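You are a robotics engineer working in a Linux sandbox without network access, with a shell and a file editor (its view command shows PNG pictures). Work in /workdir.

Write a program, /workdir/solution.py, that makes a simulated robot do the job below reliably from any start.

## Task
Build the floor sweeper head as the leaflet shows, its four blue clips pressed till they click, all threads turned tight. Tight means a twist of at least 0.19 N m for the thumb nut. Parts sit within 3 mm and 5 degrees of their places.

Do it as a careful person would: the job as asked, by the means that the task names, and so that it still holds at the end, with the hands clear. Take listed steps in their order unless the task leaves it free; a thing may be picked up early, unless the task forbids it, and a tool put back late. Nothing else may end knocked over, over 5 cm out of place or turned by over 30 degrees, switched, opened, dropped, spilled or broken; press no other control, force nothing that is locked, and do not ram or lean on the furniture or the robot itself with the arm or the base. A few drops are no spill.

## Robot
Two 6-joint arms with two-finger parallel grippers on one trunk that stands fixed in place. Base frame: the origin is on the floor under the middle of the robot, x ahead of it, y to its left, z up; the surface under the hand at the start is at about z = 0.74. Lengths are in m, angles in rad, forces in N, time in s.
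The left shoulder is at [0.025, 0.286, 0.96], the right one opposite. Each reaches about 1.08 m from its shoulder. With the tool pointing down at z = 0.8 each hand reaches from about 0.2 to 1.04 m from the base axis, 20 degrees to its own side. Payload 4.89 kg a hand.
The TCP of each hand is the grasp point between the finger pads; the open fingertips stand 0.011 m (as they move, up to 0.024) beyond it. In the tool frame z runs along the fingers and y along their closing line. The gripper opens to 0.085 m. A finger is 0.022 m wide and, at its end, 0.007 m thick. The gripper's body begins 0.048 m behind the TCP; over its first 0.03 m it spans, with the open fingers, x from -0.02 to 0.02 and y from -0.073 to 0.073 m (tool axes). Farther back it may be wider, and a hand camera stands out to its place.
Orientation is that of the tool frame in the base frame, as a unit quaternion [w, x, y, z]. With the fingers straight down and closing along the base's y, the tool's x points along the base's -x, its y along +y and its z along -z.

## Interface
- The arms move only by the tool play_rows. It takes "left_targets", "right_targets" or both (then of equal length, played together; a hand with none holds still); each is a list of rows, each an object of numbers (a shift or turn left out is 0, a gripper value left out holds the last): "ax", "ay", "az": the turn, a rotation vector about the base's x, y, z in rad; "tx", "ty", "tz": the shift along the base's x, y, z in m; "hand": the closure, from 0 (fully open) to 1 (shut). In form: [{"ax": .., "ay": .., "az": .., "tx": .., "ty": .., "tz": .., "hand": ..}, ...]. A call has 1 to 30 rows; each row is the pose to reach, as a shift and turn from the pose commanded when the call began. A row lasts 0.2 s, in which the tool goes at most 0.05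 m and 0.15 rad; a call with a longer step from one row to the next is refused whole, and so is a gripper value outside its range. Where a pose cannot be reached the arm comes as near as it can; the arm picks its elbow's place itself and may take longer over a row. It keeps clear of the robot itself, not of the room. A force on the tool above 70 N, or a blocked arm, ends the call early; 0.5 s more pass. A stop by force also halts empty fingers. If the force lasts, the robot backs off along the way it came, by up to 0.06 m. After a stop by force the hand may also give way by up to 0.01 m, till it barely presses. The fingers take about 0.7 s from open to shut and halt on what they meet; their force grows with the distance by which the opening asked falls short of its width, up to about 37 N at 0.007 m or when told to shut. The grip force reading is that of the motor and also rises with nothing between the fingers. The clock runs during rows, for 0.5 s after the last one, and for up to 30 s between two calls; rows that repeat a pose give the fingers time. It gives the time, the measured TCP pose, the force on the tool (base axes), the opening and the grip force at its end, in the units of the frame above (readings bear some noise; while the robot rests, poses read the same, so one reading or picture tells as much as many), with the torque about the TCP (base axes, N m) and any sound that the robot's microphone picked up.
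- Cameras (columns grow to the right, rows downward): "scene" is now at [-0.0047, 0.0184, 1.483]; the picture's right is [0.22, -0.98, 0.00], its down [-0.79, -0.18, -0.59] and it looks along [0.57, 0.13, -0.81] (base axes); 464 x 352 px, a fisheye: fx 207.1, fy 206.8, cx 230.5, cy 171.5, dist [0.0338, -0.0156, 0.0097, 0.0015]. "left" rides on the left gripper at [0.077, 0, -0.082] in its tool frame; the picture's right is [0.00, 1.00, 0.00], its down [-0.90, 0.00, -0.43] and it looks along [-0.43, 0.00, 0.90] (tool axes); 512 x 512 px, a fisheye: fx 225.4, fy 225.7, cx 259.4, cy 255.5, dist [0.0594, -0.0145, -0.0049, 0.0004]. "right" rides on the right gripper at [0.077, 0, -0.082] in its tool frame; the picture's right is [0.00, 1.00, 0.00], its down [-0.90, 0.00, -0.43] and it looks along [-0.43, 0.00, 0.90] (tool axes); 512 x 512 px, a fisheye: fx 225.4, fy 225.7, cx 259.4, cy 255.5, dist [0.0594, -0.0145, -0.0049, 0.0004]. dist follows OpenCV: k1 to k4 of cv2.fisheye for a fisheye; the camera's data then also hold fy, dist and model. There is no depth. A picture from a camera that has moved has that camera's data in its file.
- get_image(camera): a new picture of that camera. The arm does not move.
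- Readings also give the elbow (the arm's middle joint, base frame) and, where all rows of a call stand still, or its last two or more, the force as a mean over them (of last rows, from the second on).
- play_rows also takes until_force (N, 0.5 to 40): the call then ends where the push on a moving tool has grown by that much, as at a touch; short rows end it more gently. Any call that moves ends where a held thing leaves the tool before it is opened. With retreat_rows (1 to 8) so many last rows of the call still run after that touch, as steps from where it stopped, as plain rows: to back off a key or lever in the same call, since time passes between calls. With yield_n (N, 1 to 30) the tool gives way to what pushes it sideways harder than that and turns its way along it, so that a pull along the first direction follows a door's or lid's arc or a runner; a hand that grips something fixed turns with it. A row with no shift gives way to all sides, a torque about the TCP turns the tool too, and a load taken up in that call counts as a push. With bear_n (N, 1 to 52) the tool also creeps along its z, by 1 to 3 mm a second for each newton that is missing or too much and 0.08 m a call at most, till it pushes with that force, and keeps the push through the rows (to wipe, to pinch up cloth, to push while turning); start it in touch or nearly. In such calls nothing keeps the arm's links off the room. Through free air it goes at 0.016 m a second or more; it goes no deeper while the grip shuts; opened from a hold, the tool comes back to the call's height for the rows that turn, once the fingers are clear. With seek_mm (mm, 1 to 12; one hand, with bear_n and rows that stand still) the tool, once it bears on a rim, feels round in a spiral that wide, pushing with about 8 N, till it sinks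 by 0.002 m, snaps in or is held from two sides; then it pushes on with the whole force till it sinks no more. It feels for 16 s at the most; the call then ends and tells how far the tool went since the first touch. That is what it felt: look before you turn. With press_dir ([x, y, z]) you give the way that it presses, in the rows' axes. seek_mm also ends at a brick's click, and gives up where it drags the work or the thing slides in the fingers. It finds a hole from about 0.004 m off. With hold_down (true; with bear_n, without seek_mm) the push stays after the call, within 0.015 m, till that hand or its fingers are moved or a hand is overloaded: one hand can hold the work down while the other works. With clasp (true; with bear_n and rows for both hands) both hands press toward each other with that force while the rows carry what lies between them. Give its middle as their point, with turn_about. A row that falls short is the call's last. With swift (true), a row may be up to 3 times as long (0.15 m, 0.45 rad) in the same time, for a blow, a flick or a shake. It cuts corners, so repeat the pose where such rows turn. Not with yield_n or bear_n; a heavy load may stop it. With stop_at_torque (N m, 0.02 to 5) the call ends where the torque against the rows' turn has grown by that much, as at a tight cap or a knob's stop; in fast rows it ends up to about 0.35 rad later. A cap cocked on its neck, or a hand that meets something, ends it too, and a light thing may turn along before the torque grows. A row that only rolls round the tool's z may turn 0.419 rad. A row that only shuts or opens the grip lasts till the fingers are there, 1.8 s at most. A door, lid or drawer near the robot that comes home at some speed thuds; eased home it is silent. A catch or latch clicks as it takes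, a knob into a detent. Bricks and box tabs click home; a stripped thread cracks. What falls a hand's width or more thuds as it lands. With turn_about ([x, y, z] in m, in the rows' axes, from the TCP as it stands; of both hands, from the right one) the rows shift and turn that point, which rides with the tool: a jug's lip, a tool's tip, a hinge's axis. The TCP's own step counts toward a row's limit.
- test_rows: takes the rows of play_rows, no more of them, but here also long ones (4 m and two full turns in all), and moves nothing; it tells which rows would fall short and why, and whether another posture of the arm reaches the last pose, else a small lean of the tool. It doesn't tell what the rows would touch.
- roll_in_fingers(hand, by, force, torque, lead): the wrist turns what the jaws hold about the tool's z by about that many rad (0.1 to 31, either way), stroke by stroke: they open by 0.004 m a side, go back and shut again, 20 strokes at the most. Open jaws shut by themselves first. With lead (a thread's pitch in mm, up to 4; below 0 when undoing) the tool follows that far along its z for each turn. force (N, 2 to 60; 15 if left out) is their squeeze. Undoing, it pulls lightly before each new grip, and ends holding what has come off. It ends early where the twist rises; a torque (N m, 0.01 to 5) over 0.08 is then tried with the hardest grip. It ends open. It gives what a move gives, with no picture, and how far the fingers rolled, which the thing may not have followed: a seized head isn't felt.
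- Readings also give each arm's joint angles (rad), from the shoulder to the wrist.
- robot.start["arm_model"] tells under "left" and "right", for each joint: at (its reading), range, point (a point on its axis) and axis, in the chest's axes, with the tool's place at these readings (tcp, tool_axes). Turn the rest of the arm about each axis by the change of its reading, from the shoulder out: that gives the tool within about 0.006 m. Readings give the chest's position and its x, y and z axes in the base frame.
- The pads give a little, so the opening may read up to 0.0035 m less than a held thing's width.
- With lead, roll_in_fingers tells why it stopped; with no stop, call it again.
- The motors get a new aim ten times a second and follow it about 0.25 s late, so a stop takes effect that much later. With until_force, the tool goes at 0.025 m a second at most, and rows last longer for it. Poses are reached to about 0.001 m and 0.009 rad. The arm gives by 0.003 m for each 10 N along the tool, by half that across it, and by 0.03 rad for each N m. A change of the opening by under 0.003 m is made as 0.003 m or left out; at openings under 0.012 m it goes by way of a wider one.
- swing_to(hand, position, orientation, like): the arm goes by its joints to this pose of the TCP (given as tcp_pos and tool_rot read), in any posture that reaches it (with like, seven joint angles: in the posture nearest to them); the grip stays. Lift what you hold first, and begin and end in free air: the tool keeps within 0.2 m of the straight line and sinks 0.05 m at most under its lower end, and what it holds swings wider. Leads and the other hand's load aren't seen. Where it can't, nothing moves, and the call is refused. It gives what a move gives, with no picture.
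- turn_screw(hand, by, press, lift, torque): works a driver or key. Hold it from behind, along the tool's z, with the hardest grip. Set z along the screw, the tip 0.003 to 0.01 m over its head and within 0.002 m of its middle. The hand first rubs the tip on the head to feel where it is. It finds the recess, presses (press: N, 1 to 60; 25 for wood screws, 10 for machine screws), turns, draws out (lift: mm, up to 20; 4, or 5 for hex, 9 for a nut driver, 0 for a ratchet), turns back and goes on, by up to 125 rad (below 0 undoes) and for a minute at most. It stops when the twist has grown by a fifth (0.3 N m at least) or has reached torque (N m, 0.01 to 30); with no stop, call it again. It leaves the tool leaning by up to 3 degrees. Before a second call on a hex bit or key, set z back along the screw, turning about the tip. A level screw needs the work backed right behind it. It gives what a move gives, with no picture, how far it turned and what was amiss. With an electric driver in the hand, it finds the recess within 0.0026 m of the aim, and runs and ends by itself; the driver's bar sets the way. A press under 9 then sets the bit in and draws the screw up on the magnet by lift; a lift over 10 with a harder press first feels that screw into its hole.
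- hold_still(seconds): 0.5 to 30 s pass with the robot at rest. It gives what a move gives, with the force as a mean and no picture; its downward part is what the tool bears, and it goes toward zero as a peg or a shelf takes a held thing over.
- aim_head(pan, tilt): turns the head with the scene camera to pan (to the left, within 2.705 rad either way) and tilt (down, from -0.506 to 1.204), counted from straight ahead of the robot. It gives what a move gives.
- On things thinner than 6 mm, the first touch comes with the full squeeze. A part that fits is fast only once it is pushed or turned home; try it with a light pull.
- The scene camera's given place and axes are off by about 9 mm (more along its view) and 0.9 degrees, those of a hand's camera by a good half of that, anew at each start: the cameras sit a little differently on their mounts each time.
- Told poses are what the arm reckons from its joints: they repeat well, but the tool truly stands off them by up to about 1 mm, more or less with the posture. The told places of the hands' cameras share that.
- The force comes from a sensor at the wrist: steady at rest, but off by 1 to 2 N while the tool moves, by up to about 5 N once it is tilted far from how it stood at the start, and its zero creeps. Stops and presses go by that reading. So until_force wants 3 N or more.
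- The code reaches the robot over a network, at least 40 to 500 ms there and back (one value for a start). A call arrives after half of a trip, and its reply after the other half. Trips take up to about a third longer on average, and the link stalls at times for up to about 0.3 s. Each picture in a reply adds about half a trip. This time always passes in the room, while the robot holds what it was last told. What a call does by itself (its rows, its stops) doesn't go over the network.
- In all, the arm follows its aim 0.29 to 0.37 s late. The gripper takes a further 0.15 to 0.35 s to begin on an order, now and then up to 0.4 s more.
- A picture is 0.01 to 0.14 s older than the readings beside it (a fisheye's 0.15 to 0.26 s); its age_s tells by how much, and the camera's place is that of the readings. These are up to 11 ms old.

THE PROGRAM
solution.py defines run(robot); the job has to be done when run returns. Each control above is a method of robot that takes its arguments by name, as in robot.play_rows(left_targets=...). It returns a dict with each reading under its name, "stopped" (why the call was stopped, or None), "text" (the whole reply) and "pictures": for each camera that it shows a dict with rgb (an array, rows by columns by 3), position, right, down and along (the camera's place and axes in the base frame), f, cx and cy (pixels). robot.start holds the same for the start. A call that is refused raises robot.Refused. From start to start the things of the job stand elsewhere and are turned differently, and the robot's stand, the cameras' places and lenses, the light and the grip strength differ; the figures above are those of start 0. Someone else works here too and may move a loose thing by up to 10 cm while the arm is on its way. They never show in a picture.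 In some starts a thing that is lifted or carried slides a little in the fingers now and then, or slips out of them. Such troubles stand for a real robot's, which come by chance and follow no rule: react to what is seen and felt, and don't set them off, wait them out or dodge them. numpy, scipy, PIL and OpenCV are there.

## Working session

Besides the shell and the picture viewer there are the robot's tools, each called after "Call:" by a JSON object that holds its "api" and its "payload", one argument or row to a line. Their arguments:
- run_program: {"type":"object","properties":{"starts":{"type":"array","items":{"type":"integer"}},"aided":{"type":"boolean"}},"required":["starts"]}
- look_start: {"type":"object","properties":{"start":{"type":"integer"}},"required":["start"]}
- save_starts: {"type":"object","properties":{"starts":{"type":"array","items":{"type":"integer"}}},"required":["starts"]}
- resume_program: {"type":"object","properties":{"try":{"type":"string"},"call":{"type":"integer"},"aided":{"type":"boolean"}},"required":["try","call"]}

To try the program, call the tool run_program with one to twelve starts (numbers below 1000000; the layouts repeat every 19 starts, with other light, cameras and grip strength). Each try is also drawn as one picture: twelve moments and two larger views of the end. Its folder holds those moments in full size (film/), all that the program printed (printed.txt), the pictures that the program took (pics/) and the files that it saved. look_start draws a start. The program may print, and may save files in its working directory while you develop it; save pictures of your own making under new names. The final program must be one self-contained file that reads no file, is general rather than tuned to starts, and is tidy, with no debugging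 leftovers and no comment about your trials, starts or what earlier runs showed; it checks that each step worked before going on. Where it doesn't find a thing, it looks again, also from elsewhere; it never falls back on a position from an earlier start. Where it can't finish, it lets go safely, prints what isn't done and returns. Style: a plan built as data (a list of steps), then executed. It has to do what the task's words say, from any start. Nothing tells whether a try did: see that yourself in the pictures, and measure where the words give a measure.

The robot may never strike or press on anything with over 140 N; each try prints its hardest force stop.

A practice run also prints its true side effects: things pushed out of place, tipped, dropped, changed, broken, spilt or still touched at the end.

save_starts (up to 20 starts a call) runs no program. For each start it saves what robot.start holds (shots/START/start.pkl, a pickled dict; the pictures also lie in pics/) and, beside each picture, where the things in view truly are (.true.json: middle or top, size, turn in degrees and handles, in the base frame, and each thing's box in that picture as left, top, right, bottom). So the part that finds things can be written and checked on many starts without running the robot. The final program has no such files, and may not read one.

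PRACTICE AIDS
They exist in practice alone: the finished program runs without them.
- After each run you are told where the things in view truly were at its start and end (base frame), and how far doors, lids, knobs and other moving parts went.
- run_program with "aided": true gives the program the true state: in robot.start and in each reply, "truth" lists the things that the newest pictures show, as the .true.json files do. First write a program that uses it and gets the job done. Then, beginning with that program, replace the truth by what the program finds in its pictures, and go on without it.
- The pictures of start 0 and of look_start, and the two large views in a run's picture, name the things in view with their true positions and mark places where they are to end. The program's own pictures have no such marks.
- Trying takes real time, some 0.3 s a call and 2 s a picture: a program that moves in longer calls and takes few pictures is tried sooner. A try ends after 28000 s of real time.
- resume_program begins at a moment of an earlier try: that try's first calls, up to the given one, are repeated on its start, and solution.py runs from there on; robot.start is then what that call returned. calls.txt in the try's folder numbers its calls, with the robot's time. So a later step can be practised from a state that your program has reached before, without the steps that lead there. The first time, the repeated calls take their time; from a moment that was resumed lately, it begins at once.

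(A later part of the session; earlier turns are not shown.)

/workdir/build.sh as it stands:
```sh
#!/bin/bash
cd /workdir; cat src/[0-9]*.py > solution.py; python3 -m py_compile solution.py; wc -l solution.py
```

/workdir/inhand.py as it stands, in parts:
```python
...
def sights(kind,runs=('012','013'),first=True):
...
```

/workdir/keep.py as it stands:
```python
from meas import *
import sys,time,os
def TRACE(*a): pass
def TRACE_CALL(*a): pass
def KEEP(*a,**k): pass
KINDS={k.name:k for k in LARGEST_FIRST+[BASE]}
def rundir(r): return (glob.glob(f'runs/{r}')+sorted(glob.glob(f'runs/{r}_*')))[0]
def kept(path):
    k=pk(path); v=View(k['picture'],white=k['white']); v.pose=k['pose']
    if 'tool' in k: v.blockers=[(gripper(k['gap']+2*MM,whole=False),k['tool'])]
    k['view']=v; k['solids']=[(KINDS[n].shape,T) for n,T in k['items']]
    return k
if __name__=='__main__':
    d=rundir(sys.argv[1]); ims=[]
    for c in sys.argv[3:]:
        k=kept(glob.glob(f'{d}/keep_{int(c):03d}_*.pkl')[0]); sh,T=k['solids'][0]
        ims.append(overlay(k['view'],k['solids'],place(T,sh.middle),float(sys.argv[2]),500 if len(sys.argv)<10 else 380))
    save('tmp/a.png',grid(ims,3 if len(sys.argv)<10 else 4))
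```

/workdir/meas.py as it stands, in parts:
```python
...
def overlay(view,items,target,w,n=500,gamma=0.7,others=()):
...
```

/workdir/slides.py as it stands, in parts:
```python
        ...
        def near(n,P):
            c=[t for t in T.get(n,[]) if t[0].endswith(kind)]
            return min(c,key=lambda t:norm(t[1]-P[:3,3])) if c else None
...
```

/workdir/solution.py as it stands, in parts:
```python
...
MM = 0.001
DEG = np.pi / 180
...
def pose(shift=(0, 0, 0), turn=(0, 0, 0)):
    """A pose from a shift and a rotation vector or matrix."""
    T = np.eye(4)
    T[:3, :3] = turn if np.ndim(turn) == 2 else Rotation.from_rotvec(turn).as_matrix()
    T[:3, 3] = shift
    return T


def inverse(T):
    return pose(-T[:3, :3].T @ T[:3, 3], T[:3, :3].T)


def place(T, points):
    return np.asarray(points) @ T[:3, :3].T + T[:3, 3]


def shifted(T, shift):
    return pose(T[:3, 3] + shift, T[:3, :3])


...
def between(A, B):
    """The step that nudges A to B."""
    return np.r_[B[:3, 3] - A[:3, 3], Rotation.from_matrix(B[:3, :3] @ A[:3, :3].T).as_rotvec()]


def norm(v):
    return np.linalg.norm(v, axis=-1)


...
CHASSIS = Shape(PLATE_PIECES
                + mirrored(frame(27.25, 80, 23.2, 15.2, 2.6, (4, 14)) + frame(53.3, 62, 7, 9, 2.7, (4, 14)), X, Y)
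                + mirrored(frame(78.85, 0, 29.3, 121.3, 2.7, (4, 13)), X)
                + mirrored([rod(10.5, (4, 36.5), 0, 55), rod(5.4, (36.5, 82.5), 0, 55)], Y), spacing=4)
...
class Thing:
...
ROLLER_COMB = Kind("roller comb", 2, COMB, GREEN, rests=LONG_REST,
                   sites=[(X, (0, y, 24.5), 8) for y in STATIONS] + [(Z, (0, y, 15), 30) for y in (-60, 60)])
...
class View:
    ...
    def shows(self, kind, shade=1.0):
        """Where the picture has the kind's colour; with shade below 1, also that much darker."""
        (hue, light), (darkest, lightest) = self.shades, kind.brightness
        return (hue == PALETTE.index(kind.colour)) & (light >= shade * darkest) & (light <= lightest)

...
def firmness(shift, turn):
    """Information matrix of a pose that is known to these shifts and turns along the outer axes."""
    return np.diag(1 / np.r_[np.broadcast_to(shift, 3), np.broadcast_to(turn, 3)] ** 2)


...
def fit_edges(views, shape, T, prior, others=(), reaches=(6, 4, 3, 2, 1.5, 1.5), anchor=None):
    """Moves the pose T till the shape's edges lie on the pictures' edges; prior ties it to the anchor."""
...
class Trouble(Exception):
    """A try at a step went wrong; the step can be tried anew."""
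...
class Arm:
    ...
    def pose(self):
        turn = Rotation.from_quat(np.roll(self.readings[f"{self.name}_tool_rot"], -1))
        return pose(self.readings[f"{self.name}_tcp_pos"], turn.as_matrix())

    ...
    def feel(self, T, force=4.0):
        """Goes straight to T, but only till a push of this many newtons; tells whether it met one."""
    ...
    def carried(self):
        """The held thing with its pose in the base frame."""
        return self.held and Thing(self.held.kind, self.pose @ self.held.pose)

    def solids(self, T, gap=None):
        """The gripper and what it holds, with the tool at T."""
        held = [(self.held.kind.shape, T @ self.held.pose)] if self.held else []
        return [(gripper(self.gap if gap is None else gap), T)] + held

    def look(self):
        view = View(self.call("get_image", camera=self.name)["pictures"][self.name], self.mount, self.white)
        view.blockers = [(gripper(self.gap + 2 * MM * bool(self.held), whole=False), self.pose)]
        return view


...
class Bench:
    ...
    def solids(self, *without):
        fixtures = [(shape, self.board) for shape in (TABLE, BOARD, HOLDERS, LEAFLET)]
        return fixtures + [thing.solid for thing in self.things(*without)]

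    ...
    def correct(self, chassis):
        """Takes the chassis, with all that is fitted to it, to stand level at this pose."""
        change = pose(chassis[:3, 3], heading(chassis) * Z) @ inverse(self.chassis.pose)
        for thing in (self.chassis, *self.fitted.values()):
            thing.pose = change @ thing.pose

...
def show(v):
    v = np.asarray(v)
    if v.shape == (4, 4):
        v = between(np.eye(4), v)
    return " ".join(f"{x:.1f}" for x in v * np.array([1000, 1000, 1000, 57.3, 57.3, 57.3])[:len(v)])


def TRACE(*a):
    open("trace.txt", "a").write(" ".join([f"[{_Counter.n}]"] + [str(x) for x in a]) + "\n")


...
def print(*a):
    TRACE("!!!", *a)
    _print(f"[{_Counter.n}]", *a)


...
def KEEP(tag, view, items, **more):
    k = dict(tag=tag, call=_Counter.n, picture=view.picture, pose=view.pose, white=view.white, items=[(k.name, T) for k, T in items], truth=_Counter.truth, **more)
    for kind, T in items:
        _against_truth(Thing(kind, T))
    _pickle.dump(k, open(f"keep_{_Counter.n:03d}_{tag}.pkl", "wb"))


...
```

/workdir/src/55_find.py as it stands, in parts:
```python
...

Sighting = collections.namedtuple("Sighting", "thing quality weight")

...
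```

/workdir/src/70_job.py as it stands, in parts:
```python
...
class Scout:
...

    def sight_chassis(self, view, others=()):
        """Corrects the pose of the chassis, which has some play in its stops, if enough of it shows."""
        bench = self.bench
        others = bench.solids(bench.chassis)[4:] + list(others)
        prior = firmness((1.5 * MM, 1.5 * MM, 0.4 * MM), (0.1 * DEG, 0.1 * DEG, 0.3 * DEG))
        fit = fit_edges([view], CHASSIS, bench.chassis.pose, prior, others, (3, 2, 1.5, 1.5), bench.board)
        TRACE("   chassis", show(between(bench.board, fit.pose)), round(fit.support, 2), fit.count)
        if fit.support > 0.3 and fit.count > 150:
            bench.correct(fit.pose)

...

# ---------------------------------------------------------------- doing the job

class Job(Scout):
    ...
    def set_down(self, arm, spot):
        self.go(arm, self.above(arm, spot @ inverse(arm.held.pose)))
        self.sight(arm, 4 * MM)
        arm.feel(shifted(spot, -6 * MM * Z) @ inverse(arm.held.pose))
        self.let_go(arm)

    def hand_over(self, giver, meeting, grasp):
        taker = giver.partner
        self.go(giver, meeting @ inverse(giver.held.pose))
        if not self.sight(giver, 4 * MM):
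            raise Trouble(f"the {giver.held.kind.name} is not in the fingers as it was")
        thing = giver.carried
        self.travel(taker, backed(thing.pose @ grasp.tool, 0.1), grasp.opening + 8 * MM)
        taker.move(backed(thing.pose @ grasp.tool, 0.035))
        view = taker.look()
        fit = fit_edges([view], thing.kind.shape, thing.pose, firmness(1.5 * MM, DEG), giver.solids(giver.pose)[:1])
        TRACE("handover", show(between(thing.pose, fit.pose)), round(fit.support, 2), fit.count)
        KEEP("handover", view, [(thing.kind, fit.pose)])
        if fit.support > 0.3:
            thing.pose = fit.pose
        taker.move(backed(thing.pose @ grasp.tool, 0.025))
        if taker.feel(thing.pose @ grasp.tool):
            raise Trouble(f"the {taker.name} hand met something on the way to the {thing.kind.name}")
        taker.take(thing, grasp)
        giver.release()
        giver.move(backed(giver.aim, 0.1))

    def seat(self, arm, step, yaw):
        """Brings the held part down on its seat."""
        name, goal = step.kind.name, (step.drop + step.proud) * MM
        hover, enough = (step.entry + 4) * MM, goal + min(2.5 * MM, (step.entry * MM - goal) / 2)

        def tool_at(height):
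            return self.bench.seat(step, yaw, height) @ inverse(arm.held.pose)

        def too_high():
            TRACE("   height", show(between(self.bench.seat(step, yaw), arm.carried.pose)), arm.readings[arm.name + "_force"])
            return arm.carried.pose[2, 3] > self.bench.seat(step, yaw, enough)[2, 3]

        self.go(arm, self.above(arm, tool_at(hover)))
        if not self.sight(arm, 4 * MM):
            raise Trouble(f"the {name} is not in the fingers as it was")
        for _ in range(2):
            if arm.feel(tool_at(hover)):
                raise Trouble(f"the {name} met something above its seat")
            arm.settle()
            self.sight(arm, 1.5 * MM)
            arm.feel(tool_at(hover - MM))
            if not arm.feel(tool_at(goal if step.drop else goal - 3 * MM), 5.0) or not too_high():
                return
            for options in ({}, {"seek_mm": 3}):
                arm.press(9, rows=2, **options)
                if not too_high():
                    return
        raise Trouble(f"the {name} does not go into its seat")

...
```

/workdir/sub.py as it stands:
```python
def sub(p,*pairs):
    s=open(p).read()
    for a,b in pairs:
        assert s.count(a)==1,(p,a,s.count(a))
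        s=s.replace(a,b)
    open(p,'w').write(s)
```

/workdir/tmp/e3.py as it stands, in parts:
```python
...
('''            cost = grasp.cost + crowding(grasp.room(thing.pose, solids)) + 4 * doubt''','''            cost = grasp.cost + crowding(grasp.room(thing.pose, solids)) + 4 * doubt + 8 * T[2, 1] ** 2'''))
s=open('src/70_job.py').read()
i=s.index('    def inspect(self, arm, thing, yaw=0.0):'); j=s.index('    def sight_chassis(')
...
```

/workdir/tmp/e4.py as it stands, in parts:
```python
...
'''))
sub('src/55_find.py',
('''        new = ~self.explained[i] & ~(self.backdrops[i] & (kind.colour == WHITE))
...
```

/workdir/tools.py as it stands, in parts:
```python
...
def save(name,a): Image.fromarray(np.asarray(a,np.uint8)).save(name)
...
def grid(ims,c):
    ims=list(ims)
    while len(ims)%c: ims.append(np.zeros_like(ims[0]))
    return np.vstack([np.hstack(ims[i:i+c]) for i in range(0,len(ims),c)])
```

```bash
cd /workdir && cat src/95_dev.py tmp/t5.py tmp/noscrew.py; cat inhand.py; cat log.sh
```

```text
import pickle as _pickle, json as _json, os as _os, time as _time
np.set_printoptions(suppress=True, linewidth=200, legacy="1.25")
_KINDS = {k.name: k for k in LARGEST_FIRST + [BASE]}
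_config = _json.load(open("/workdir/dev.json")) if _os.path.exists("/workdir/dev.json") else {}


def show(v):
    v = np.asarray(v)
    if v.shape == (4, 4):
        v = between(np.eye(4), v)
    return " ".join(f"{x:.1f}" for x in v * np.array([1000, 1000, 1000, 57.3, 57.3, 57.3])[:len(v)])


def TRACE(*a):
    open("trace.txt", "a").write(" ".join([f"[{_Counter.n}]"] + [str(x) for x in a]) + "\n")


_print = print


def print(*a):
    TRACE("!!!", *a)
    _print(f"[{_Counter.n}]", *a)


def TRACE_CALL(arm, reply):
    extra = {k: v for k, v in reply.items() if k not in _Counter.usual and v and not k.endswith("mean force") and "joints allow" not in k and not k.startswith("stop")}
    if reply["stopped"] and "as much as was asked" not in reply["stopped"] or extra:
        TRACE("   reply:", reply["stopped"], extra)


def _against_truth(thing):
    near = [t for t in _Counter.truth if t["name"].endswith(thing.kind.name)]
    if near:
        t = min(near, key=lambda t: norm(thing.middle - t["centre"]))
        off = t["centre"] - thing.middle
        if norm(off) > 2.2 * MM or abs(t["tilt"] - tilt(thing.pose) / DEG) > 4 and thing.kind is not BRUSH_ROLLER:
            TRACE("      TRUTH off", show(off), "tilt", t["tilt"], "mine", round(tilt(thing.pose) / DEG))


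def KEEP(tag, view, items, **more):
    k = dict(tag=tag, call=_Counter.n, picture=view.picture, pose=view.pose, white=view.white, items=[(k.name, T) for k, T in items], truth=_Counter.truth, **more)
    for kind, T in items:
        _against_truth(Thing(kind, T))
    _pickle.dump(k, open(f"keep_{_Counter.n:03d}_{tag}.pkl", "wb"))


def KEEP_VIEWS(tag, views, bench):
    LOG.clear(); LAST.clear()
    k = dict(views=[(v.picture, v.pose, v.white, v.blockers[0][1]) for v in views], bench=_bench_data(bench), truth=list(_Counter.truths.values()))
    _pickle.dump(k, open(f"views_{_Counter.n:03d}_{tag}.pkl", "wb"))


class _Counter:
    n = 0
    usual = set()
    truth, truths = [], {}

    def __init__(self, robot, start):
        self._robot, self.start, self.Refused = robot, start, robot.Refused

    def __getattr__(self, name):
        def call(**kw):
            reply = getattr(self._robot, name)(**kw)
            _Counter.n += 1
            if name == "get_image" and reply.get("truth"):
                _Counter.truth = reply["truth"]["things"] if isinstance(reply["truth"], dict) else reply["truth"]
                open("truth.txt", "a").write(f"[{_Counter.n}] " + "; ".join(f"{t['name']} {t['centre']} {t['yaw']} {t['tilt']}" for t in _Counter.truth) + "\n")
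                _Counter.truths.update({(t["name"], tuple(np.round(t["centre"], 2))): {**t, "call": _Counter.n} for t in _Counter.truth})
            open("replies.txt", "a").write(f"--- {_Counter.n} {name} { {k: v for k, v in kw.items() if 'targets' not in k} }\n{reply['text']}\n")
            return reply
        return call


class _Stop(BaseException):
    pass


def _bench_data(bench):
    return dict(board=bench.board, chassis=bench.chassis.pose, doubts=list(bench.doubts),
                fitted={PLAN.index(s): t.pose for s, t in bench.fitted.items()}, loose=[(t.kind.name, t.pose) for t in bench.loose])


def _bench_from(data):
    bench = Bench(data["board"])
    bench.chassis.pose, bench.doubts = data["chassis"], list(data["doubts"])
    bench.fitted = {PLAN[i]: Thing(PLAN[i].kind, T) for i, T in data["fitted"].items()}
    bench.loose = [Thing(_KINDS[n], T) for n, T in data["loose"]]
    return bench


def CHECKPOINT(job, index, moves):
    bench, arms = job.bench, job.arms
    state = dict(index=index, calls=_Counter.n, start={k: v for k, v in arms[0].robot.start.items() if k not in ("pictures", "truth")},
                 readings={k: v for k, v in arms[0].readings.items() if k not in ("pictures", "truth")},
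                 arms=[(a.mount, a.white, a.aim) for a in arms], bench=_bench_data(bench), reviewed=bench.reviewed,
                 inspected=bench.inspected and bench.inspected[1] in bench.loose and (arms.index(bench.inspected[0]), bench.loose.index(bench.inspected[1])))
    _pickle.dump(state, open(f"state_{_Counter.n:03d}.pkl", "wb"))
    TRACE(f"== step {index} {PLAN[index].kind.name} move {moves}, t {arms[0].readings['t']}, cpu {_time.process_time():.0f}")
    if index >= _config.get("stop", 99):
        raise _Stop()


_final_run = run


def run(robot):
    resumed = robot.start.get("t", 1) > 0
    state = _pickle.load(open(_config["state"], "rb")) if resumed else None
    proxy = _Counter(robot, state["start"] if resumed else robot.start)
    _Counter.usual = set(proxy.start) | {"truth", "pictures"}
    if resumed:
        def get_bearings(job):
            _Counter.n = state["calls"]
            job.arms[0].readings.update(state["readings"])
            for arm, (arm.mount, arm.white, arm.aim) in zip(job.arms, state["arms"]):
                pass
            job.bench = _bench_from(state["bench"])
            job.bench.reviewed = state["reviewed"]
            if state["inspected"]:
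                job.bench.inspected = job.arms[state["inspected"][0]], job.bench.loose[state["inspected"][1]]
            if _config.get("script"):
                exec(open(_config["script"]).read(), {**globals(), "job": job, "robot": proxy})
        Job.get_bearings = get_bearings
    if _config.get("patch"):
        exec(open(_config["patch"]).read(), globals())
    try:
        _final_run(proxy)
    except _Stop:
        pass
from inhand import *
def held_fit(view,sh,T,tool):
    long=sh.radius>0.05; pads=place(tool,20*MM*Z); best=[]
    for sink,pitch in itertools.product((0,3,6,9),(0,-4,4,-8,8) if long else (0,)):
        S=pose(pads-sink*MM*Z,tool[:3,1]*pitch*DEG)@pose(-pads)@T
        f=fit_edges([view],sh,S,play_prior(tool,S,np.array([1.0 if long else 0.5,0.3,2])*MM,np.array([0.3,1.0 if long else 0.4,0.3])*DEG),(),(4,3,2,1.5,1.5))
        best.append((f.support*f.count*(1-0.025*sink)*(0.8 if pitch else 1),f))
    return max(best,key=lambda b:b[0])[1]
for kind in sys.argv[1:]:
    K=[k for k in sights(kind) if k['true'] and 'aside' not in k['move'] and 'handover' not in k['move']]
    sh=K[0]['kind'].shape; print(kind,len(K)); K=K[:48 if sh.radius<0.05 else 12]
    for name,step in (('none',(0,0,0,0)),('z4',(0,4,0,0)),('z8',(0,8,0,0)),('x3',(3,0,0,0)),('p6',(0,0,6,0)),('p-6',(0,0,-6,0))):
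        E=[]
        for k in K:
            tool=k['tool']; P=tool@pose(20*MM*Z)
            T=P@pose((-step[0]*MM,0,-step[1]*MM),Y*step[2]*DEG)@inverse(P)@k['start']
            f=held_fit(k['view'],sh,T,tool)
            E.append(norm(place(f.pose,sh.corners)-place(k['start'],sh.corners)).max()*1000)
        print(f'  {name:5s}',np.percentile(E,[50,90,100]).round(1),end='')
    print()
Job.screw = lambda *a: None
from slides import *
def sights(kind,runs=('012','013'),first=True):
    out=[]
    for d in sorted(sum((glob.glob(f'runs/{p}*') for p in runs),[])):
        L=open(d+'/trace.txt').read().split('\n'); cur=None; n=0
        for l in L:
            m=re.match(r'\[(\d+)\] move (\w+) (.*) cost',l)
            if m: cur=m[3]; n=0; mv=l
            m=re.match(r'\[(\d+)\] sight (\S+) (\S+) (\S+) (\S+) (\S+) (\S+)',l)
            if m and cur.endswith(kind):
                n+=1
                if n>1 and first: continue
                k=kept(f'{d}/keep_{int(m[1]):03d}_sight.pkl'); step=np.array([float(m[i]) for i in range(2,8)])*np.repeat((MM,DEG),3)
                H=inverse(k['tool'])@k['solids'][0][1]
                H0=pose(H[:3,3]-step[:3],Rotation.from_rotvec(-step[3:]).as_matrix()@H[:3,:3])
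                k['start']=k['tool']@H0; k['name']=f"{d[5:]}:{m[1]}"; k['move']=mv; k['kind']=KINDS[k['items'][0][0]]
                t=[t for t in k['truth'] if t['name'].endswith(k['kind'].name)]
                k['true']=min(t,key=lambda t:norm(t['centre']-k['tool'][:3,3])) if t else None
                out.append(k)
    return out
def play_prior(tool,T,shift,turn):
    pads=place(tool,20*MM*Z); axes,lever=tool[:3,:3],T[:3,3]-pads
    spread=np.block([[axes,np.cross(axes.T,lever).T],[np.zeros((3,3)),axes]])
    return np.linalg.inv(spread@np.linalg.inv(firmness(shift,turn))@spread.T)
if __name__=='__main__':
    K=sights(sys.argv[1]); ims=[]
    K=[k for k in K if 'aside' not in k['move']]
    for k in K[::max(1,len(K)//6)][:6]:
        sh=k['kind'].shape
        f=fit_edges([k['view']],sh,k['start'],play_prior(k['tool'],k['start'],np.array([0.5,0.3,3])*MM,0.3*DEG),(),(5,3,2,1.5,1.5))
        print(k['name'],(between(inverse(k['tool'])@k['start'],inverse(k['tool'])@f.pose)[:3]*1000).round(1),round(f.support,2),f.count,k['true'] and ((k['true']['centre']-place(f.pose,sh.middle))*1000).round(1))
        ims.append(overlay(k['view'],[(sh,f.pose)],place(f.pose,sh.middle),sh.radius*2.2,500,gamma=0.55))
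    save('tmp/a.png',grid(ims,3))
#!/bin/bash
# log.sh RUN_startS [first call] [last call]
d=$(ls -d runs/$1 runs/$1_* 2>/dev/null | head -1); awk -v a=${2:-0} -v b=${3:-99999} '{n=substr($1,2)+0; if(n>=a&&n<=b) print}' $d/trace.txt | grep -v "${V:-^$}" | cut -c1-${W:-220}
```

```bash
cd /workdir && ls runs | grep 013; grep -n "!!!" runs/013*41/trace.txt | cut -c1-200; V="chassis\|tight\|colour" W=170 ./log.sh 013_start41 $(grep "does not sit" runs/013*41/trace.txt | head -1 | sed 's/\[\([0-9]*\)\].*/\1/' | awk '{print $1-28, $1+40}')
```

```text
013_start38
013_start40
013_start41
013_start42
013_start43
013_start44
013_start45
013_start48
274:[402] !!! thumb nut at x 0, y -55 mm on the chassis: the thumb nut does not sit in its place.
277:[407] !!! thumb nut at x 0, y -55 mm on the chassis: the thumb nut does not come loose.
299:[465] !!! The sweeper head is built.
[374]    height 0.5 0.2 15.2 0.1 -0.2 -0.2 [-2.1, -0.1, 10.4]
[375]    reply: stopped in row 2 (right hand): it sank and bears again, or is held from two sides; the commanded pose is now the measured one {'the right tool went since 
[375]    height -1.7 -2.0 8.0 0.4 -0.3 -0.3 [0.2, 1.0, 0.5]
[379] measure thumb nut -0.4 -0.6 -0.0 0.1 -0.8 0.1 0.78 103
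[379] == step 17 thumb nut move 1, t 729.2, cpu 161
[383] inspect thumb nut moved 0.0 0.2 0.8 tilt 0 (1.16, 0.79, [(119, 0.79, 2), (88, 0.54, -2)])
[383] == step 17 thumb nut move 2, t 736.5, cpu 162
[383] move right thumb nut cost -2.3 grasp 0.0256 0.1 0 at 686.8 -406.1 751.2 -0.0 -0.0 15.0  
[388] sight -0.0 0.1 -0.3 -0.0 0.0 -0.0 0.52 77
[390] sight -0.0 0.0 -0.5 -0.0 0.0 -0.0 0.48 77
[392]    height -0.2 -0.2 12.3 0.0 -0.1 -0.1 [-0.8, -0.2, 0.5]
[393]    height -0.3 -0.4 11.8 -0.1 -0.1 -0.1 [-3.4, -2.1, 12.2]
[394]    reply: None {'the right tool went since the first touch': [-0.0004, -0.0017, -0.0007]}
[394]    height -1.4 -2.8 6.2 -0.5 -0.1 -0.7 [-1.1, 8.6, 6.6]
[398] measure thumb nut -0.9 -2.3 -0.3 1.3 -0.6 -0.0 0.75 102
[402] inspect thumb nut moved -1.3 -2.6 0.7 tilt 0 (0.67, 0.74, [(110, 0.74, 2), (77, 0.5, -2)])
[402] == step 17 thumb nut move 4, t 784.2, cpu 164
[402] move right thumb nut cost -2.0 grasp 0.0256 0.1 0 at 580.0 -61.1 826.7 -0.0 -0.0 89.9  
```

```bash
cd /workdir && grep -n "!!!" runs/013*38/trace.txt | cut -c1-200; grep -n "handover" runs/013*38/trace.txt | cut -c1-200
```

```text
105:[186] !!! bearing clip at x -27.25, y 80 mm on the chassis: the right hand fell short of its aim (stopped in row 10 (right hand): the held thing left the tool; the commanded pose is now the measur
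120:[199] !!! bearing clip at x -27.25, y 80 mm on the chassis: the right hand fell short of its aim (stopped in row 7 (right hand): the held thing left the tool; the commanded pose is now the measure
174:[289] !!! bearing clip at x -27.25, y -80 mm on the chassis: the fingers did not close on the bearing clip as they should.
179:[299] !!! bearing clip at x -27.25, y -80 mm on the chassis: the fingers did not close on the bearing clip as they should.
232:[395] !!! roller comb at x -53.3, y 0 mm on the chassis: the right hand fell short of its aim (stopped in row 17 (right hand): the held thing left the tool; the commanded pose is now the measured 
299:[475] !!! The roller comb at x -53.3, y 0 mm on the chassis has left its seat.
305:[475] !!! roller comb at x -53.3, y 0 mm on the chassis: no roller comb is to be had.
406:[609] !!! The sweeper head is built.
243:[405] move right roller comb cost 9.5 grasp 0.008 0.30000000000000004 1 at 816.5 -129.4 781.5 -35.4 175.4 -0.1  handover
246:[414] handover 0.3 1.2 0.7 -0.3 0.2 0.2 0.71 161
```

```bash
cd /workdir && W=200 ./log.sh 013_start41 368 425; echo; W=200 ./log.sh 013_start38 405 432; grep -h "^\[\(371\|373\|379\|389\|398\|402\)\]" runs/013_start41/truth.txt | tr ';' '\n' | grep -i "^\[\|nut\|chassis\|bracket\|hood" | cut -c1-120
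```

```text
[369]    tight -0.0 0.0 -1.5 0.0 0.0 0.0 0.25 84  loose 0.1 0.1 -2.4 0.0 0.8 -0.0 0.37 84
[369] sight 0.1 0.1 -2.4 0.0 0.8 -0.0 0.37 84
[369]       TRUTH off 0.4 1.0 -2.5 tilt 1 mine 0
[369]    chassis -1.0 0.7 -0.1 -0.0 -0.0 -0.1 0.46 60
[371]    tight 0.0 0.1 0.2 0.0 0.0 -0.0 0.39 87  loose 0.0 0.1 0.2 0.0 0.1 -0.0 0.39 87
[371] sight 0.0 0.1 0.2 0.0 0.0 -0.0 0.39 87
[371]       TRUTH off 1.1 0.6 -3.0 tilt 1 mine 0
[371]    chassis -0.8 1.0 -0.1 -0.0 -0.0 -0.0 0.49 30
[373]    height 0.5 0.1 15.5 0.1 -0.2 -0.2 [-0.4, 1.0, 1.0]
[374]    height 0.5 0.2 15.2 0.1 -0.2 -0.2 [-2.1, -0.1, 10.4]
[375]    reply: stopped in row 2 (right hand): it sank and bears again, or is held from two sides; the commanded pose is now the measured one {'the right tool went since the first touch': [-0.002, -0.
[375]    height -1.7 -2.0 8.0 0.4 -0.3 -0.3 [0.2, 1.0, 0.5]
[379] measure thumb nut -0.4 -0.6 -0.0 0.1 -0.8 0.1 0.78 103
[379]    colour 0.95 seen 1.0
[379] == step 17 thumb nut move 1, t 729.2, cpu 161
[383] inspect thumb nut moved 0.0 0.2 0.8 tilt 0 (1.16, 0.79, [(119, 0.79, 2), (88, 0.54, -2)])
[383] == step 17 thumb nut move 2, t 736.5, cpu 162
[383] move right thumb nut cost -2.3 grasp 0.0256 0.1 0 at 686.8 -406.1 751.2 -0.0 -0.0 15.0  
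[388]    tight -0.0 0.1 -0.3 -0.0 0.0 -0.0 0.52 77  loose 0.1 0.1 -0.4 -0.0 0.5 -0.0 0.52 77
[388] sight -0.0 0.1 -0.3 -0.0 0.0 -0.0 0.52 77
[388]    chassis -1.0 0.3 -0.0 0.0 -0.0 -0.0 0.5 30
[390]    tight -0.0 0.0 -0.5 -0.0 0.0 -0.0 0.48 77  loose 0.0 0.0 -0.5 -0.0 0.2 -0.0 0.48 77
[390] sight -0.0 0.0 -0.5 -0.0 0.0 -0.0 0.48 77
[390]    chassis 0.3 1.4 0.0 -0.0 -0.0 -0.1 0.0 0
[392]    height -0.2 -0.2 12.3 0.0 -0.1 -0.1 [-0.8, -0.2, 0.5]
[393]    height -0.3 -0.4 11.8 -0.1 -0.1 -0.1 [-3.4, -2.1, 12.2]
[394]    reply: None {'the right tool went since the first touch': [-0.0004, -0.0017, -0.0007]}
[394]    height -1.4 -2.8 6.2 -0.5 -0.1 -0.7 [-1.1, 8.6, 6.6]
[398] measure thumb nut -0.9 -2.3 -0.3 1.3 -0.6 -0.0 0.75 102
[398]    colour 0.9 seen 1.0
[402] inspect thumb nut moved -1.3 -2.6 0.7 tilt 0 (0.67, 0.74, [(110, 0.74, 2), (77, 0.5, -2)])
[402] !!! thumb nut at x 0, y -55 mm on the chassis: the thumb nut does not sit in its place.
[402] == step 17 thumb nut move 4, t 784.2, cpu 164
[402] move right thumb nut cost -2.0 grasp 0.0256 0.1 0 at 580.0 -61.1 826.7 -0.0 -0.0 89.9  
[407] !!! thumb nut at x 0, y -55 mm on the chassis: the thumb nut does not come loose.

[405] inspect roller comb moved -0.2 0.7 1.4 tilt 179 (1.04, 0.48, [(192, 0.48, -2), (63, 0.37, 2)])
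[405] == step 11 roller comb move 5, t 797.4, cpu 258
[405] move right roller comb cost 9.5 grasp 0.008 0.30000000000000004 1 at 816.5 -129.4 781.5 -35.4 175.4 -0.1  handover
[411]    tight -0.5 -0.6 0.0 -0.1 -0.0 -0.1 0.36 278  loose 0.6 -0.4 1.5 -0.1 -2.5 0.0 0.36 280
[411] sight -0.5 -0.6 0.0 -0.1 -0.0 -0.1 0.36 278
[414] handover 0.3 1.2 0.7 -0.3 0.2 0.2 0.71 161
[422]    tight 0.1 -0.2 0.0 0.0 -0.0 0.0 0.47 171  loose -0.3 -0.2 5.5 0.0 -1.1 0.0 0.56 171
[422] sight -0.3 -0.2 5.5 0.0 -1.1 0.0 0.56 171
[422]       TRUTH off 0.1 3.0 4.2 tilt 0 mine 1
[422]    chassis 1.3 1.1 -0.0 -0.0 -0.0 0.3 0.57 691
[424]    tight 0.3 -0.1 0.1 -0.0 0.0 0.2 0.61 162  loose 0.2 -0.1 0.1 -0.0 0.2 0.2 0.61 161
[424] sight 0.3 -0.1 0.1 -0.0 0.0 0.2 0.61 162
[424]       TRUTH off 0.1 3.3 4.6 tilt 1 mine 0
[424]    chassis 0.9 1.3 0.1 -0.0 -0.0 0.2 0.53 668
[430] measure roller comb 1.2 0.0 0.1 1.0 -0.6 0.3 0.76 171
[430]       TRUTH off -0.6 2.2 9.8 tilt 0 mine 1
[430]    colour 0.99 seen 1.0
[430] == step 12 dust box move 1, t 857.9, cpu 269
[371] brush roller [0.607, -0.005, 0.769] -90.0 11
 sweeper hood [0.581, -0.005, 0.783] -90.0 0
 pole bracket [0.581, -0.004, 0.835] 90.0 0
 thumb nut [0.687, -0.407, 0.757] 14.0 0
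 thumb nut [0.583, 0.052, 0.841] 67.0 1
[379] brush roller [0.607, -0.005, 0.769] -90.0 11
 sweeper hood [0.581, -0.005, 0.783] -90.0 0
 pole bracket [0.581, -0.004, 0.835] 90.0 0
 thumb nut [0.687, -0.407, 0.757] 14.0 0
 thumb nut [0.581, 0.05, 0.833] 67.0 0
[398] brush roller [0.607, -0.007, 0.769] -90.0 11
 sweeper hood [0.581, -0.006, 0.783] -90.0 0
 pole bracket [0.581, -0.006, 0.835] 90.0 0
 thumb nut [0.58, -0.062, 0.833] 89.0 0
 thumb nut [0.58, 0.048, 0.833] 67.0 0
[402] brush roller [0.607, -0.007, 0.769] -90.0 11
 sweeper hood [0.581, -0.006, 0.783] -90.0 0
 pole bracket [0.581, -0.006, 0.835] 90.0 0
 thumb nut [0.58, -0.062, 0.833] 89.0 0
 thumb nut [0.58, 0.048, 0.833] 67.0 0
```

```bash
cd /workdir && for d in runs/012* runs/013*; do echo "$d"; awk '/move (left|right) thumb nut/{p=1} /measure thumb/{p=0} p&&/chassis |height|sight/{sub(/^\[[0-9]*\] +/,""); if($1=="sight") printf "  | S %s %s %s (%s)",$2,$3,$4,$8; else if($1=="chassis") printf " C %s %s (%s %s)",$2,$3,$8,$9; else printf " H %s %s %s",$2,$3,$4} /measure thumb/{print ""}' $d/trace.txt | grep -v '^$' | cut -c1-230; done
```

```text
runs/012_start23
  | S -0.0 0.0 -0.5 (0.57) C -1.3 0.6 (0.48 60)  | S 0.0 0.0 0.3 (0.56) C -0.9 1.0 (0.5 30) H 0.0 0.2 6.2
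  | S 0.2 -0.0 -3.2 (0.44) C -1.0 0.9 (0.63 56)  | S 0.0 -0.1 0.1 (0.51) C -0.4 0.9 (0.0 0) H -0.1 -0.3 11.9 H 0.0 -0.4 7.3
runs/012_start27
  | S 0.1 -0.1 -1.0 (0.56) C -0.6 0.1 (0.45 60)  | S -0.0 -0.2 -0.0 (0.55) C -0.7 0.5 (0.41 30) H -0.6 -0.0 7.1
  | S -0.8 -0.1 -0.6 (0.46)  | S -0.0 0.2 -0.4 (0.6)  | S 0.0 -0.0 0.2 (0.71)  | S 0.0 0.1 -0.5 (0.73)  | S -0.0 0.1 -0.5 (0.63)  | S 0.0 0.1 -3.8 (0.6)  | S -0.0 0.1 -1.0 (0.59)  | S 0.0 0.0 -1.9 (0.69)  | S 0.0 0.0 -1.9 (0.71)  
runs/012_start28
  | S 0.2 0.0 -1.1 (0.52) C -0.4 -0.9 (0.43 60)  | S -0.0 0.2 0.5 (0.46) C 0.1 -0.1 (0.36 30) H -0.0 -0.6 6.7
  | S -0.0 0.3 -2.8 (0.4) C -0.3 -1.2 (0.68 67)  | S 0.0 0.1 -0.5 (0.48) C -0.1 -0.6 (0.0 0) H 0.7 0.3 11.0 H 0.6 -0.2 7.1
runs/012_start32
runs/013_start38
  | S -0.0 -0.1 -0.3 (0.37) C 0.8 0.0 (0.37 60)  | S 0.0 -0.0 0.3 (0.43) C 0.9 0.4 (0.31 30) H 0.2 -0.7 7.0
  | S 0.0 -0.0 0.1 (0.44) C 0.9 0.3 (0.38 30)  | S -0.0 0.1 -0.5 (0.44) C 0.7 0.4 (0.0 0) H 0.1 -0.2 12.8 H -0.4 -0.6 7.7
runs/013_start40
  | S -0.0 -0.1 -0.3 (0.47) C -0.0 0.1 (0.24 60)  | S -0.0 0.1 -0.1 (0.42) C 0.7 0.4 (0.38 30) H 0.8 -0.6 11.3 H 1.0 -0.5 10.9 H 1.3 -1.5 5.6
  | S 0.0 -0.1 0.1 (0.47) C 0.7 0.3 (0.12 30)  | S 0.0 -0.1 0.2 (0.49) C -0.6 1.5 (0.0 0) H -0.3 -0.6 11.5 H 0.3 -1.6 5.3
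runs/013_start41
  | S 0.1 0.1 -2.4 (0.37) C -1.0 0.7 (0.46 60)  | S 0.0 0.1 0.2 (0.39) C -0.8 1.0 (0.49 30) H 0.5 0.1 15.5 H 0.5 0.2 15.2 H -1.7 -2.0 8.0
  | S -0.0 0.1 -0.3 (0.52) C -1.0 0.3 (0.5 30)  | S -0.0 0.0 -0.5 (0.48) C 0.3 1.4 (0.0 0) H -0.2 -0.2 12.3 H -0.3 -0.4 11.8 H -1.4 -2.8 6.2
  | S -0.0 0.4 -0.8 (0.42) C -0.7 0.6 (0.27 30)  | S 0.0 0.4 0.6 (0.4) C 0.3 1.4 (0.0 0) H 0.1 -1.2 12.5 H -0.1 -1.1 12.2 H 0.0 -0.8 6.6
runs/013_start42
  | S 0.1 0.1 -4.2 (0.38) C -0.4 0.8 (0.41 60)  | S -0.0 0.1 0.1 (0.33) C -0.3 1.3 (0.45 30) H -0.2 -0.9 7.9
  | S 0.3 0.2 -2.7 (0.37) C -0.6 0.6 (0.51 30)  | S -0.0 0.1 -0.1 (0.48) C -0.4 1.0 (0.0 0) H 0.2 -0.4 7.0
runs/013_start43
  | S -0.0 0.2 -0.4 (0.4) C -1.6 -0.5 (0.29 60)  | S -0.0 0.1 -0.3 (0.39) C -1.0 -0.1 (0.29 30) H 0.4 -0.4 7.2
  | S -0.0 0.2 -0.9 (0.44) C -1.7 -0.3 (0.3 30)  | S 0.0 0.1 0.2 (0.46) C -1.4 -0.5 (0.0 0) H -0.0 0.0 7.6
runs/013_start44
runs/013_start45
  | S -0.0 0.1 -0.8 (0.46) C -0.5 -0.4 (0.38 60)  | S -0.0 0.1 -0.2 (0.46) C 1.0 -0.7 (0.3 30) H -0.6 0.2 12.7 H -0.6 0.2 12.2 H -1.0 0.4 6.5
  | S -0.0 0.1 -1.4 (0.39) C -0.0 -0.7 (0.37 30)  | S -0.0 -0.0 -0.8 (0.38) C 0.9 -0.6 (0.0 0) H -0.2 -0.2 13.3 H -0.7 -0.0 12.7 H -0.7 -0.8 7.2
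runs/013_start48
  | S -3.5 0.6 -4.3 (0.44) C -0.6 1.4 (0.21 60)  | S 0.0 -0.1 0.1 (0.38) C -0.1 1.5 (0.33 30) H Giving up: the
```

```bash
cd /workdir && python3 - <<'EOF'
from sub import sub
s=open('src/70_job.py').read()
a=s.index('    def sight_chassis(self'); b=s.index('# ---------------------------------------------------------------- doing the job')
s=s[:a]+'''    def sight_chassis(self, views, *others):
        """Corrects the pose of the chassis, which has some play in its stops, if enough of it shows."""
        bench, last = self.bench, self.bench.chassis.pose
        prior = firmness((1.5 * MM, 1.5 * MM, 0.4 * MM), (0.1 * DEG, 0.1 * DEG, 0.3 * DEG))
        level = pose((*last[:2, 3], bench.board[2, 3]), last[:3, :3])
        fit = fit_edges(views, CHASSIS, last, prior, [*bench.solids(bench.chassis)[4:], *others], (3, 2, 1.5, 1.5), level)
        TRACE("   chassis", show(between(bench.board, fit.pose)), round(fit.support, 2), fit.count)
        if fit.support > 0.3 and fit.count > 50:
            bench.correct(fit.pose)

    def sight(self, arm):
        """Corrects the pose of the held part, and that of the chassis if it is near."""
        view, tool = arm.look(), arm.pose
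        fit = fit_held(view, arm.carried, tool)
        TRACE("sight", show(between(arm.held.pose, inverse(tool) @ fit.pose)), round(fit.support, 2), fit.count)
        KEEP("sight", view, [(arm.held.kind, fit.pose)], tool=tool, gap=arm.gap)
        if fit.support > 0.2:
            arm.held.pose = inverse(tool) @ fit.pose
        if norm(tool[:3, 3] - self.bench.chassis.middle) < 0.17:
            self.sight_chassis([view], arm.carried.solid)


'''+s[b:]
open('src/70_job.py','w').write(s)
sub('src/70_job.py',
('''        self.sight(arm, 4 * MM)
        arm.feel(shifted(spot''','''        self.sight(arm)
        arm.feel(shifted(spot'''),
('''        if not self.sight(giver, 4 * MM):
            raise Trouble(f"the {giver.held.kind.name} is not in the fingers as it was")
''','''        self.sight(giver)
'''),
('''        if not self.sight(arm, 4 * MM):
            raise Trouble(f"the {name} is not in the fingers as it was")
''','''        self.sight(arm)
'''),
('self.sight(arm, 1.5 * MM)','self.sight(arm)'))
sub('src/55_find.py',
('''Sighting = collections''','''def fit_held(view, thing, tool):
    """The best fit of a part in the fingers; it may have sunk between the pads and, if long, slid or tipped."""
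    shape, axes, pads = thing.kind.shape, tool[:3, :3], place(tool, 20 * MM * Z)
    long = shape.radius > 50 * MM
    shift = np.array([1.0 if long else 0.5, 0.3, 0.3]) + 1.7 * np.abs(axes[2]) * (1, 0, 1)
    play = np.linalg.inv(firmness(shift * MM, np.array([0.3, 1.0 if long else 0.4, 0.3]) * DEG))

    def rated(T, odds):
        spread = np.block([[axes, np.cross(axes.T, T[:3, 3] - pads).T], [np.zeros((3, 3)), axes]])
        fit = fit_edges([view], shape, T, np.linalg.inv(spread @ play @ spread.T), (), (4, 3, 2, 1.5, 1.5))
        return odds * fit.support * fit.count, fit

    tips = (0, -4, 4, -8, 8) if long and thing.kind is not ROLLER_COMB else (0,)
    starts = [(pose(pads - sink * MM * Z, axes[:, 1] * tip * DEG) @ pose(-pads) @ thing.pose,
               (1 - SINK * abs(sink)) * (0.8 if tip else 1)) for sink in (0, -3, 3, 6, 9) for tip in tips]
    fit = max((rated(*start) for start in starts), key=lambda item: item[0])[1]
    starts = [(shifted(fit.pose, axes[:, 0] * far * MM), 1 - SLIDE * abs(far)) for far in (0, -3, 3, -6, 6) if long]
    return max((rated(*start) for start in starts), key=lambda item: item[0], default=(0, fit))[1]


SINK, SLIDE = 0.025, 0.003
Sighting = collections'''))
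EOF
./build.sh; cat py; head -30 slides.py
cat > tmp/t6.py <<'EOF'
from inhand import *
import solution
for kind in sys.argv[1:]:
    K=[k for k in sights(kind) if k['true']]
    sh=K[0]['kind'].shape; print(kind,len(K)); K=K[:48 if sh.radius<0.05 else 30]
    for name,step in (('none',(0,0,0,0)),('z4',(0,4,0,0)),('x3',(3,0,0,0)),('x-4',(-4,0,0,0))):
        E=[]
        for k in K:
            tool=k['tool']; P=tool@pose(20*MM*Z)
            T=P@pose((-step[0]*MM,0,-step[1]*MM),Y*step[2]*DEG)@inverse(P)@k['start']
            f=fit_held(k['view'],Thing(k['kind'],T),tool)
            e=(place(f.pose,sh.middle)-k['true']['centre'])@tool[:3,:3]*1000
            E.append(norm(e))
            if name=='none' and norm(e)>2.2: print('    ',k['name'],e.round(1),((place(T,sh.middle)-k['true']['centre'])@tool[:3,:3]*1000).round(1),round(f.support,2),k['move'][-10:])
        print(f'  {name:5s}',np.percentile(E,[50,90,100]).round(1))
EOF
time ./py tmp/t6.py comb
```

```text
1970 solution.py
#!/bin/bash
cd /workdir; PYTHONPATH=/workdir:$PYTHONPATH python3 "$@"
from vw import *
import re,ast
def replies(d):
    R={}
    for blk in open(d+'/replies.txt').read().split('--- ')[1:]:
        n=int(blk.split()[0]); r={'name':blk.split()[1]}
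        for m in re.finditer(r'^(\w+): (\[.*\]|[-\d.]+)$',blk,re.M): r[m[1]]=ast.literal_eval(m[2])
        R[n]=r
    return R
def truth(d):
    T={}
    for l in open(d+'/truth.txt'):
        n=int(l[1:l.index(']')]); T[n]=[(m[1].strip(),np.array(ast.literal_eval(m[2])),float(m[3]),float(m[4])) for m in re.finditer(r'([a-z ]+) (\[.*?\]) (\S+) ([\d.]+)',l[l.index(']')+1:])]
    return T
def tool(r,a): return pose(r[a+'_tcp_pos'],Rotation.from_quat(np.roll(r[a+'_tool_rot'],-1)).as_matrix())
if __name__=='__main__':
  for d in sorted(sum((glob.glob(f'runs/{p}*') for p in sys.argv[1:]),[])):
    R,T=replies(d),truth(d); out=[]; L=open(d+'/trace.txt').read().split('\n'); slips=sum('left the tool' in l and '!!!' in l for l in L)
    for i,l in enumerate(L):
        m=re.match(r'\[(\d+)\] move (\w+) (.*) cost',l)
        if not m or 'handover' in l: continue
        c,a,kind=int(m[1]),m[2],m[3]
        nxt=next((x for x in L[i+1:] if '] sight' in x or '!!!' in x or '] move' in x),'')
        if '] sight' not in nxt: continue
        s=int(nxt[1:nxt.index(']')])
        gs=[n for n in range(c+2,s) if a+'_finger_gap' in R[n] and a+'_finger_gap' in R[n-1] and R[n][a+'_finger_gap']<R[n-1][a+'_finger_gap']-0.002]
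        if not gs: continue
        G=tool(R[gs[-1]],a); k=pk(f'{d}/keep_{s:03d}_sight.pkl'); S=k['tool']
        def near(n,P):
            c=[t for t in T.get(n,[]) if t[0].endswith(kind)]
comb 26
     012_start27:308 [-0.3  0.2  4.2] [-0.   0.   0.8] 0.47 1.2 -0.1  
     012_start32:266 [ 3.  -0.2 -2.3] [ 0.4 -0.8 -0.1] 0.53 -1.9 9.4  
     013_start38:379 [-2.6  0.2  1.3] [ 0.   0.1 -1.3] 0.62 -1.4 9.7  
     013_start40:289 [0.6 0.4 4.9] [ 0.4 -0.5 -1.9] 0.56 0.0 -0.2  
     013_start41:272 [ 2.5  1.1 -3.2] [-0.7  0.3 -1.8] 0.64 1.0 -0.2  
     013_start43:272 [-3.8  1.1 -0.4] [-0.7  0.7 -0.6] 0.64 -0.0 0.1  
     013_start43:291 [1.9 1.  1.5] [-0.7  0.5 -1.3] 0.65 0.0 -0.0  
  none  [1.1 4.1 4.9]
  z4    [1.8 5.2 6.1]
  x3    [2.7 5.9 8.4]
  x-4   [1.5 6.3 9.5]
real	0m9.207s
user	0m9.352s
sys	0m0.208s
```

```bash
cd /workdir && cat vw.py | head -50; cat > tmp/t7.py <<'EOF'
from inhand import *
K=[k for k in sights('comb') if k['name'] in ('012_start27:308','013_start40:289','013_start43:272','013_start38:422','013_start41:272','012_start32:266')]
ims=[]
for k in K:
    sh=k['kind'].shape
    ims.append(overlay(k['view'],[(sh,k['start'])],place(k['start'],sh.middle),sh.radius*1.5,600,gamma=0.7))
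save('tmp/a.png',grid(ims,3))
EOF
./py tmp/t7.py
```

```text
from keep import *
def bench_from(data):
    bench = Bench(data["board"])
    bench.chassis.pose, bench.doubts = data["chassis"], list(data["doubts"])
    bench.fitted = {PLAN[i]: Thing(PLAN[i].kind, T) for i, T in data["fitted"].items()}
    bench.loose = [Thing(KINDS[n], T) for n, T in data["loose"]]
    return bench
def load_views(run,call):
    k=pk(glob.glob(f'{rundir(run)}/views_{call:03d}_*.pkl')[0]); V=[]
    for pic,P,white,tool in k['views']:
        v=View(pic,white=white); v.pose=P; v.blockers=[(gripper(FULL_GAP,whole=False),tool)]; V.append(v)
    return V,bench_from(k['bench']),k
def nearest(V,p,n=6):
    V=[v for v in V if v.clear(np.array([p]))[0]]
    return sorted(V,key=lambda v:norm(v.eye-p))[:n]
if __name__=='__main__':
    V,b,k=load_views(sys.argv[1],int(sys.argv[2])); p=np.array(list(map(float,sys.argv[3:6]))); w=float(sys.argv[6])
    items=[t.solid for t in b.things(b.chassis) if norm(t.middle-p)<w] if len(sys.argv)>7 else []
    save('tmp/a.png',grid([overlay(v,items,p,w,450) for v in nearest(V,p)],3))
```

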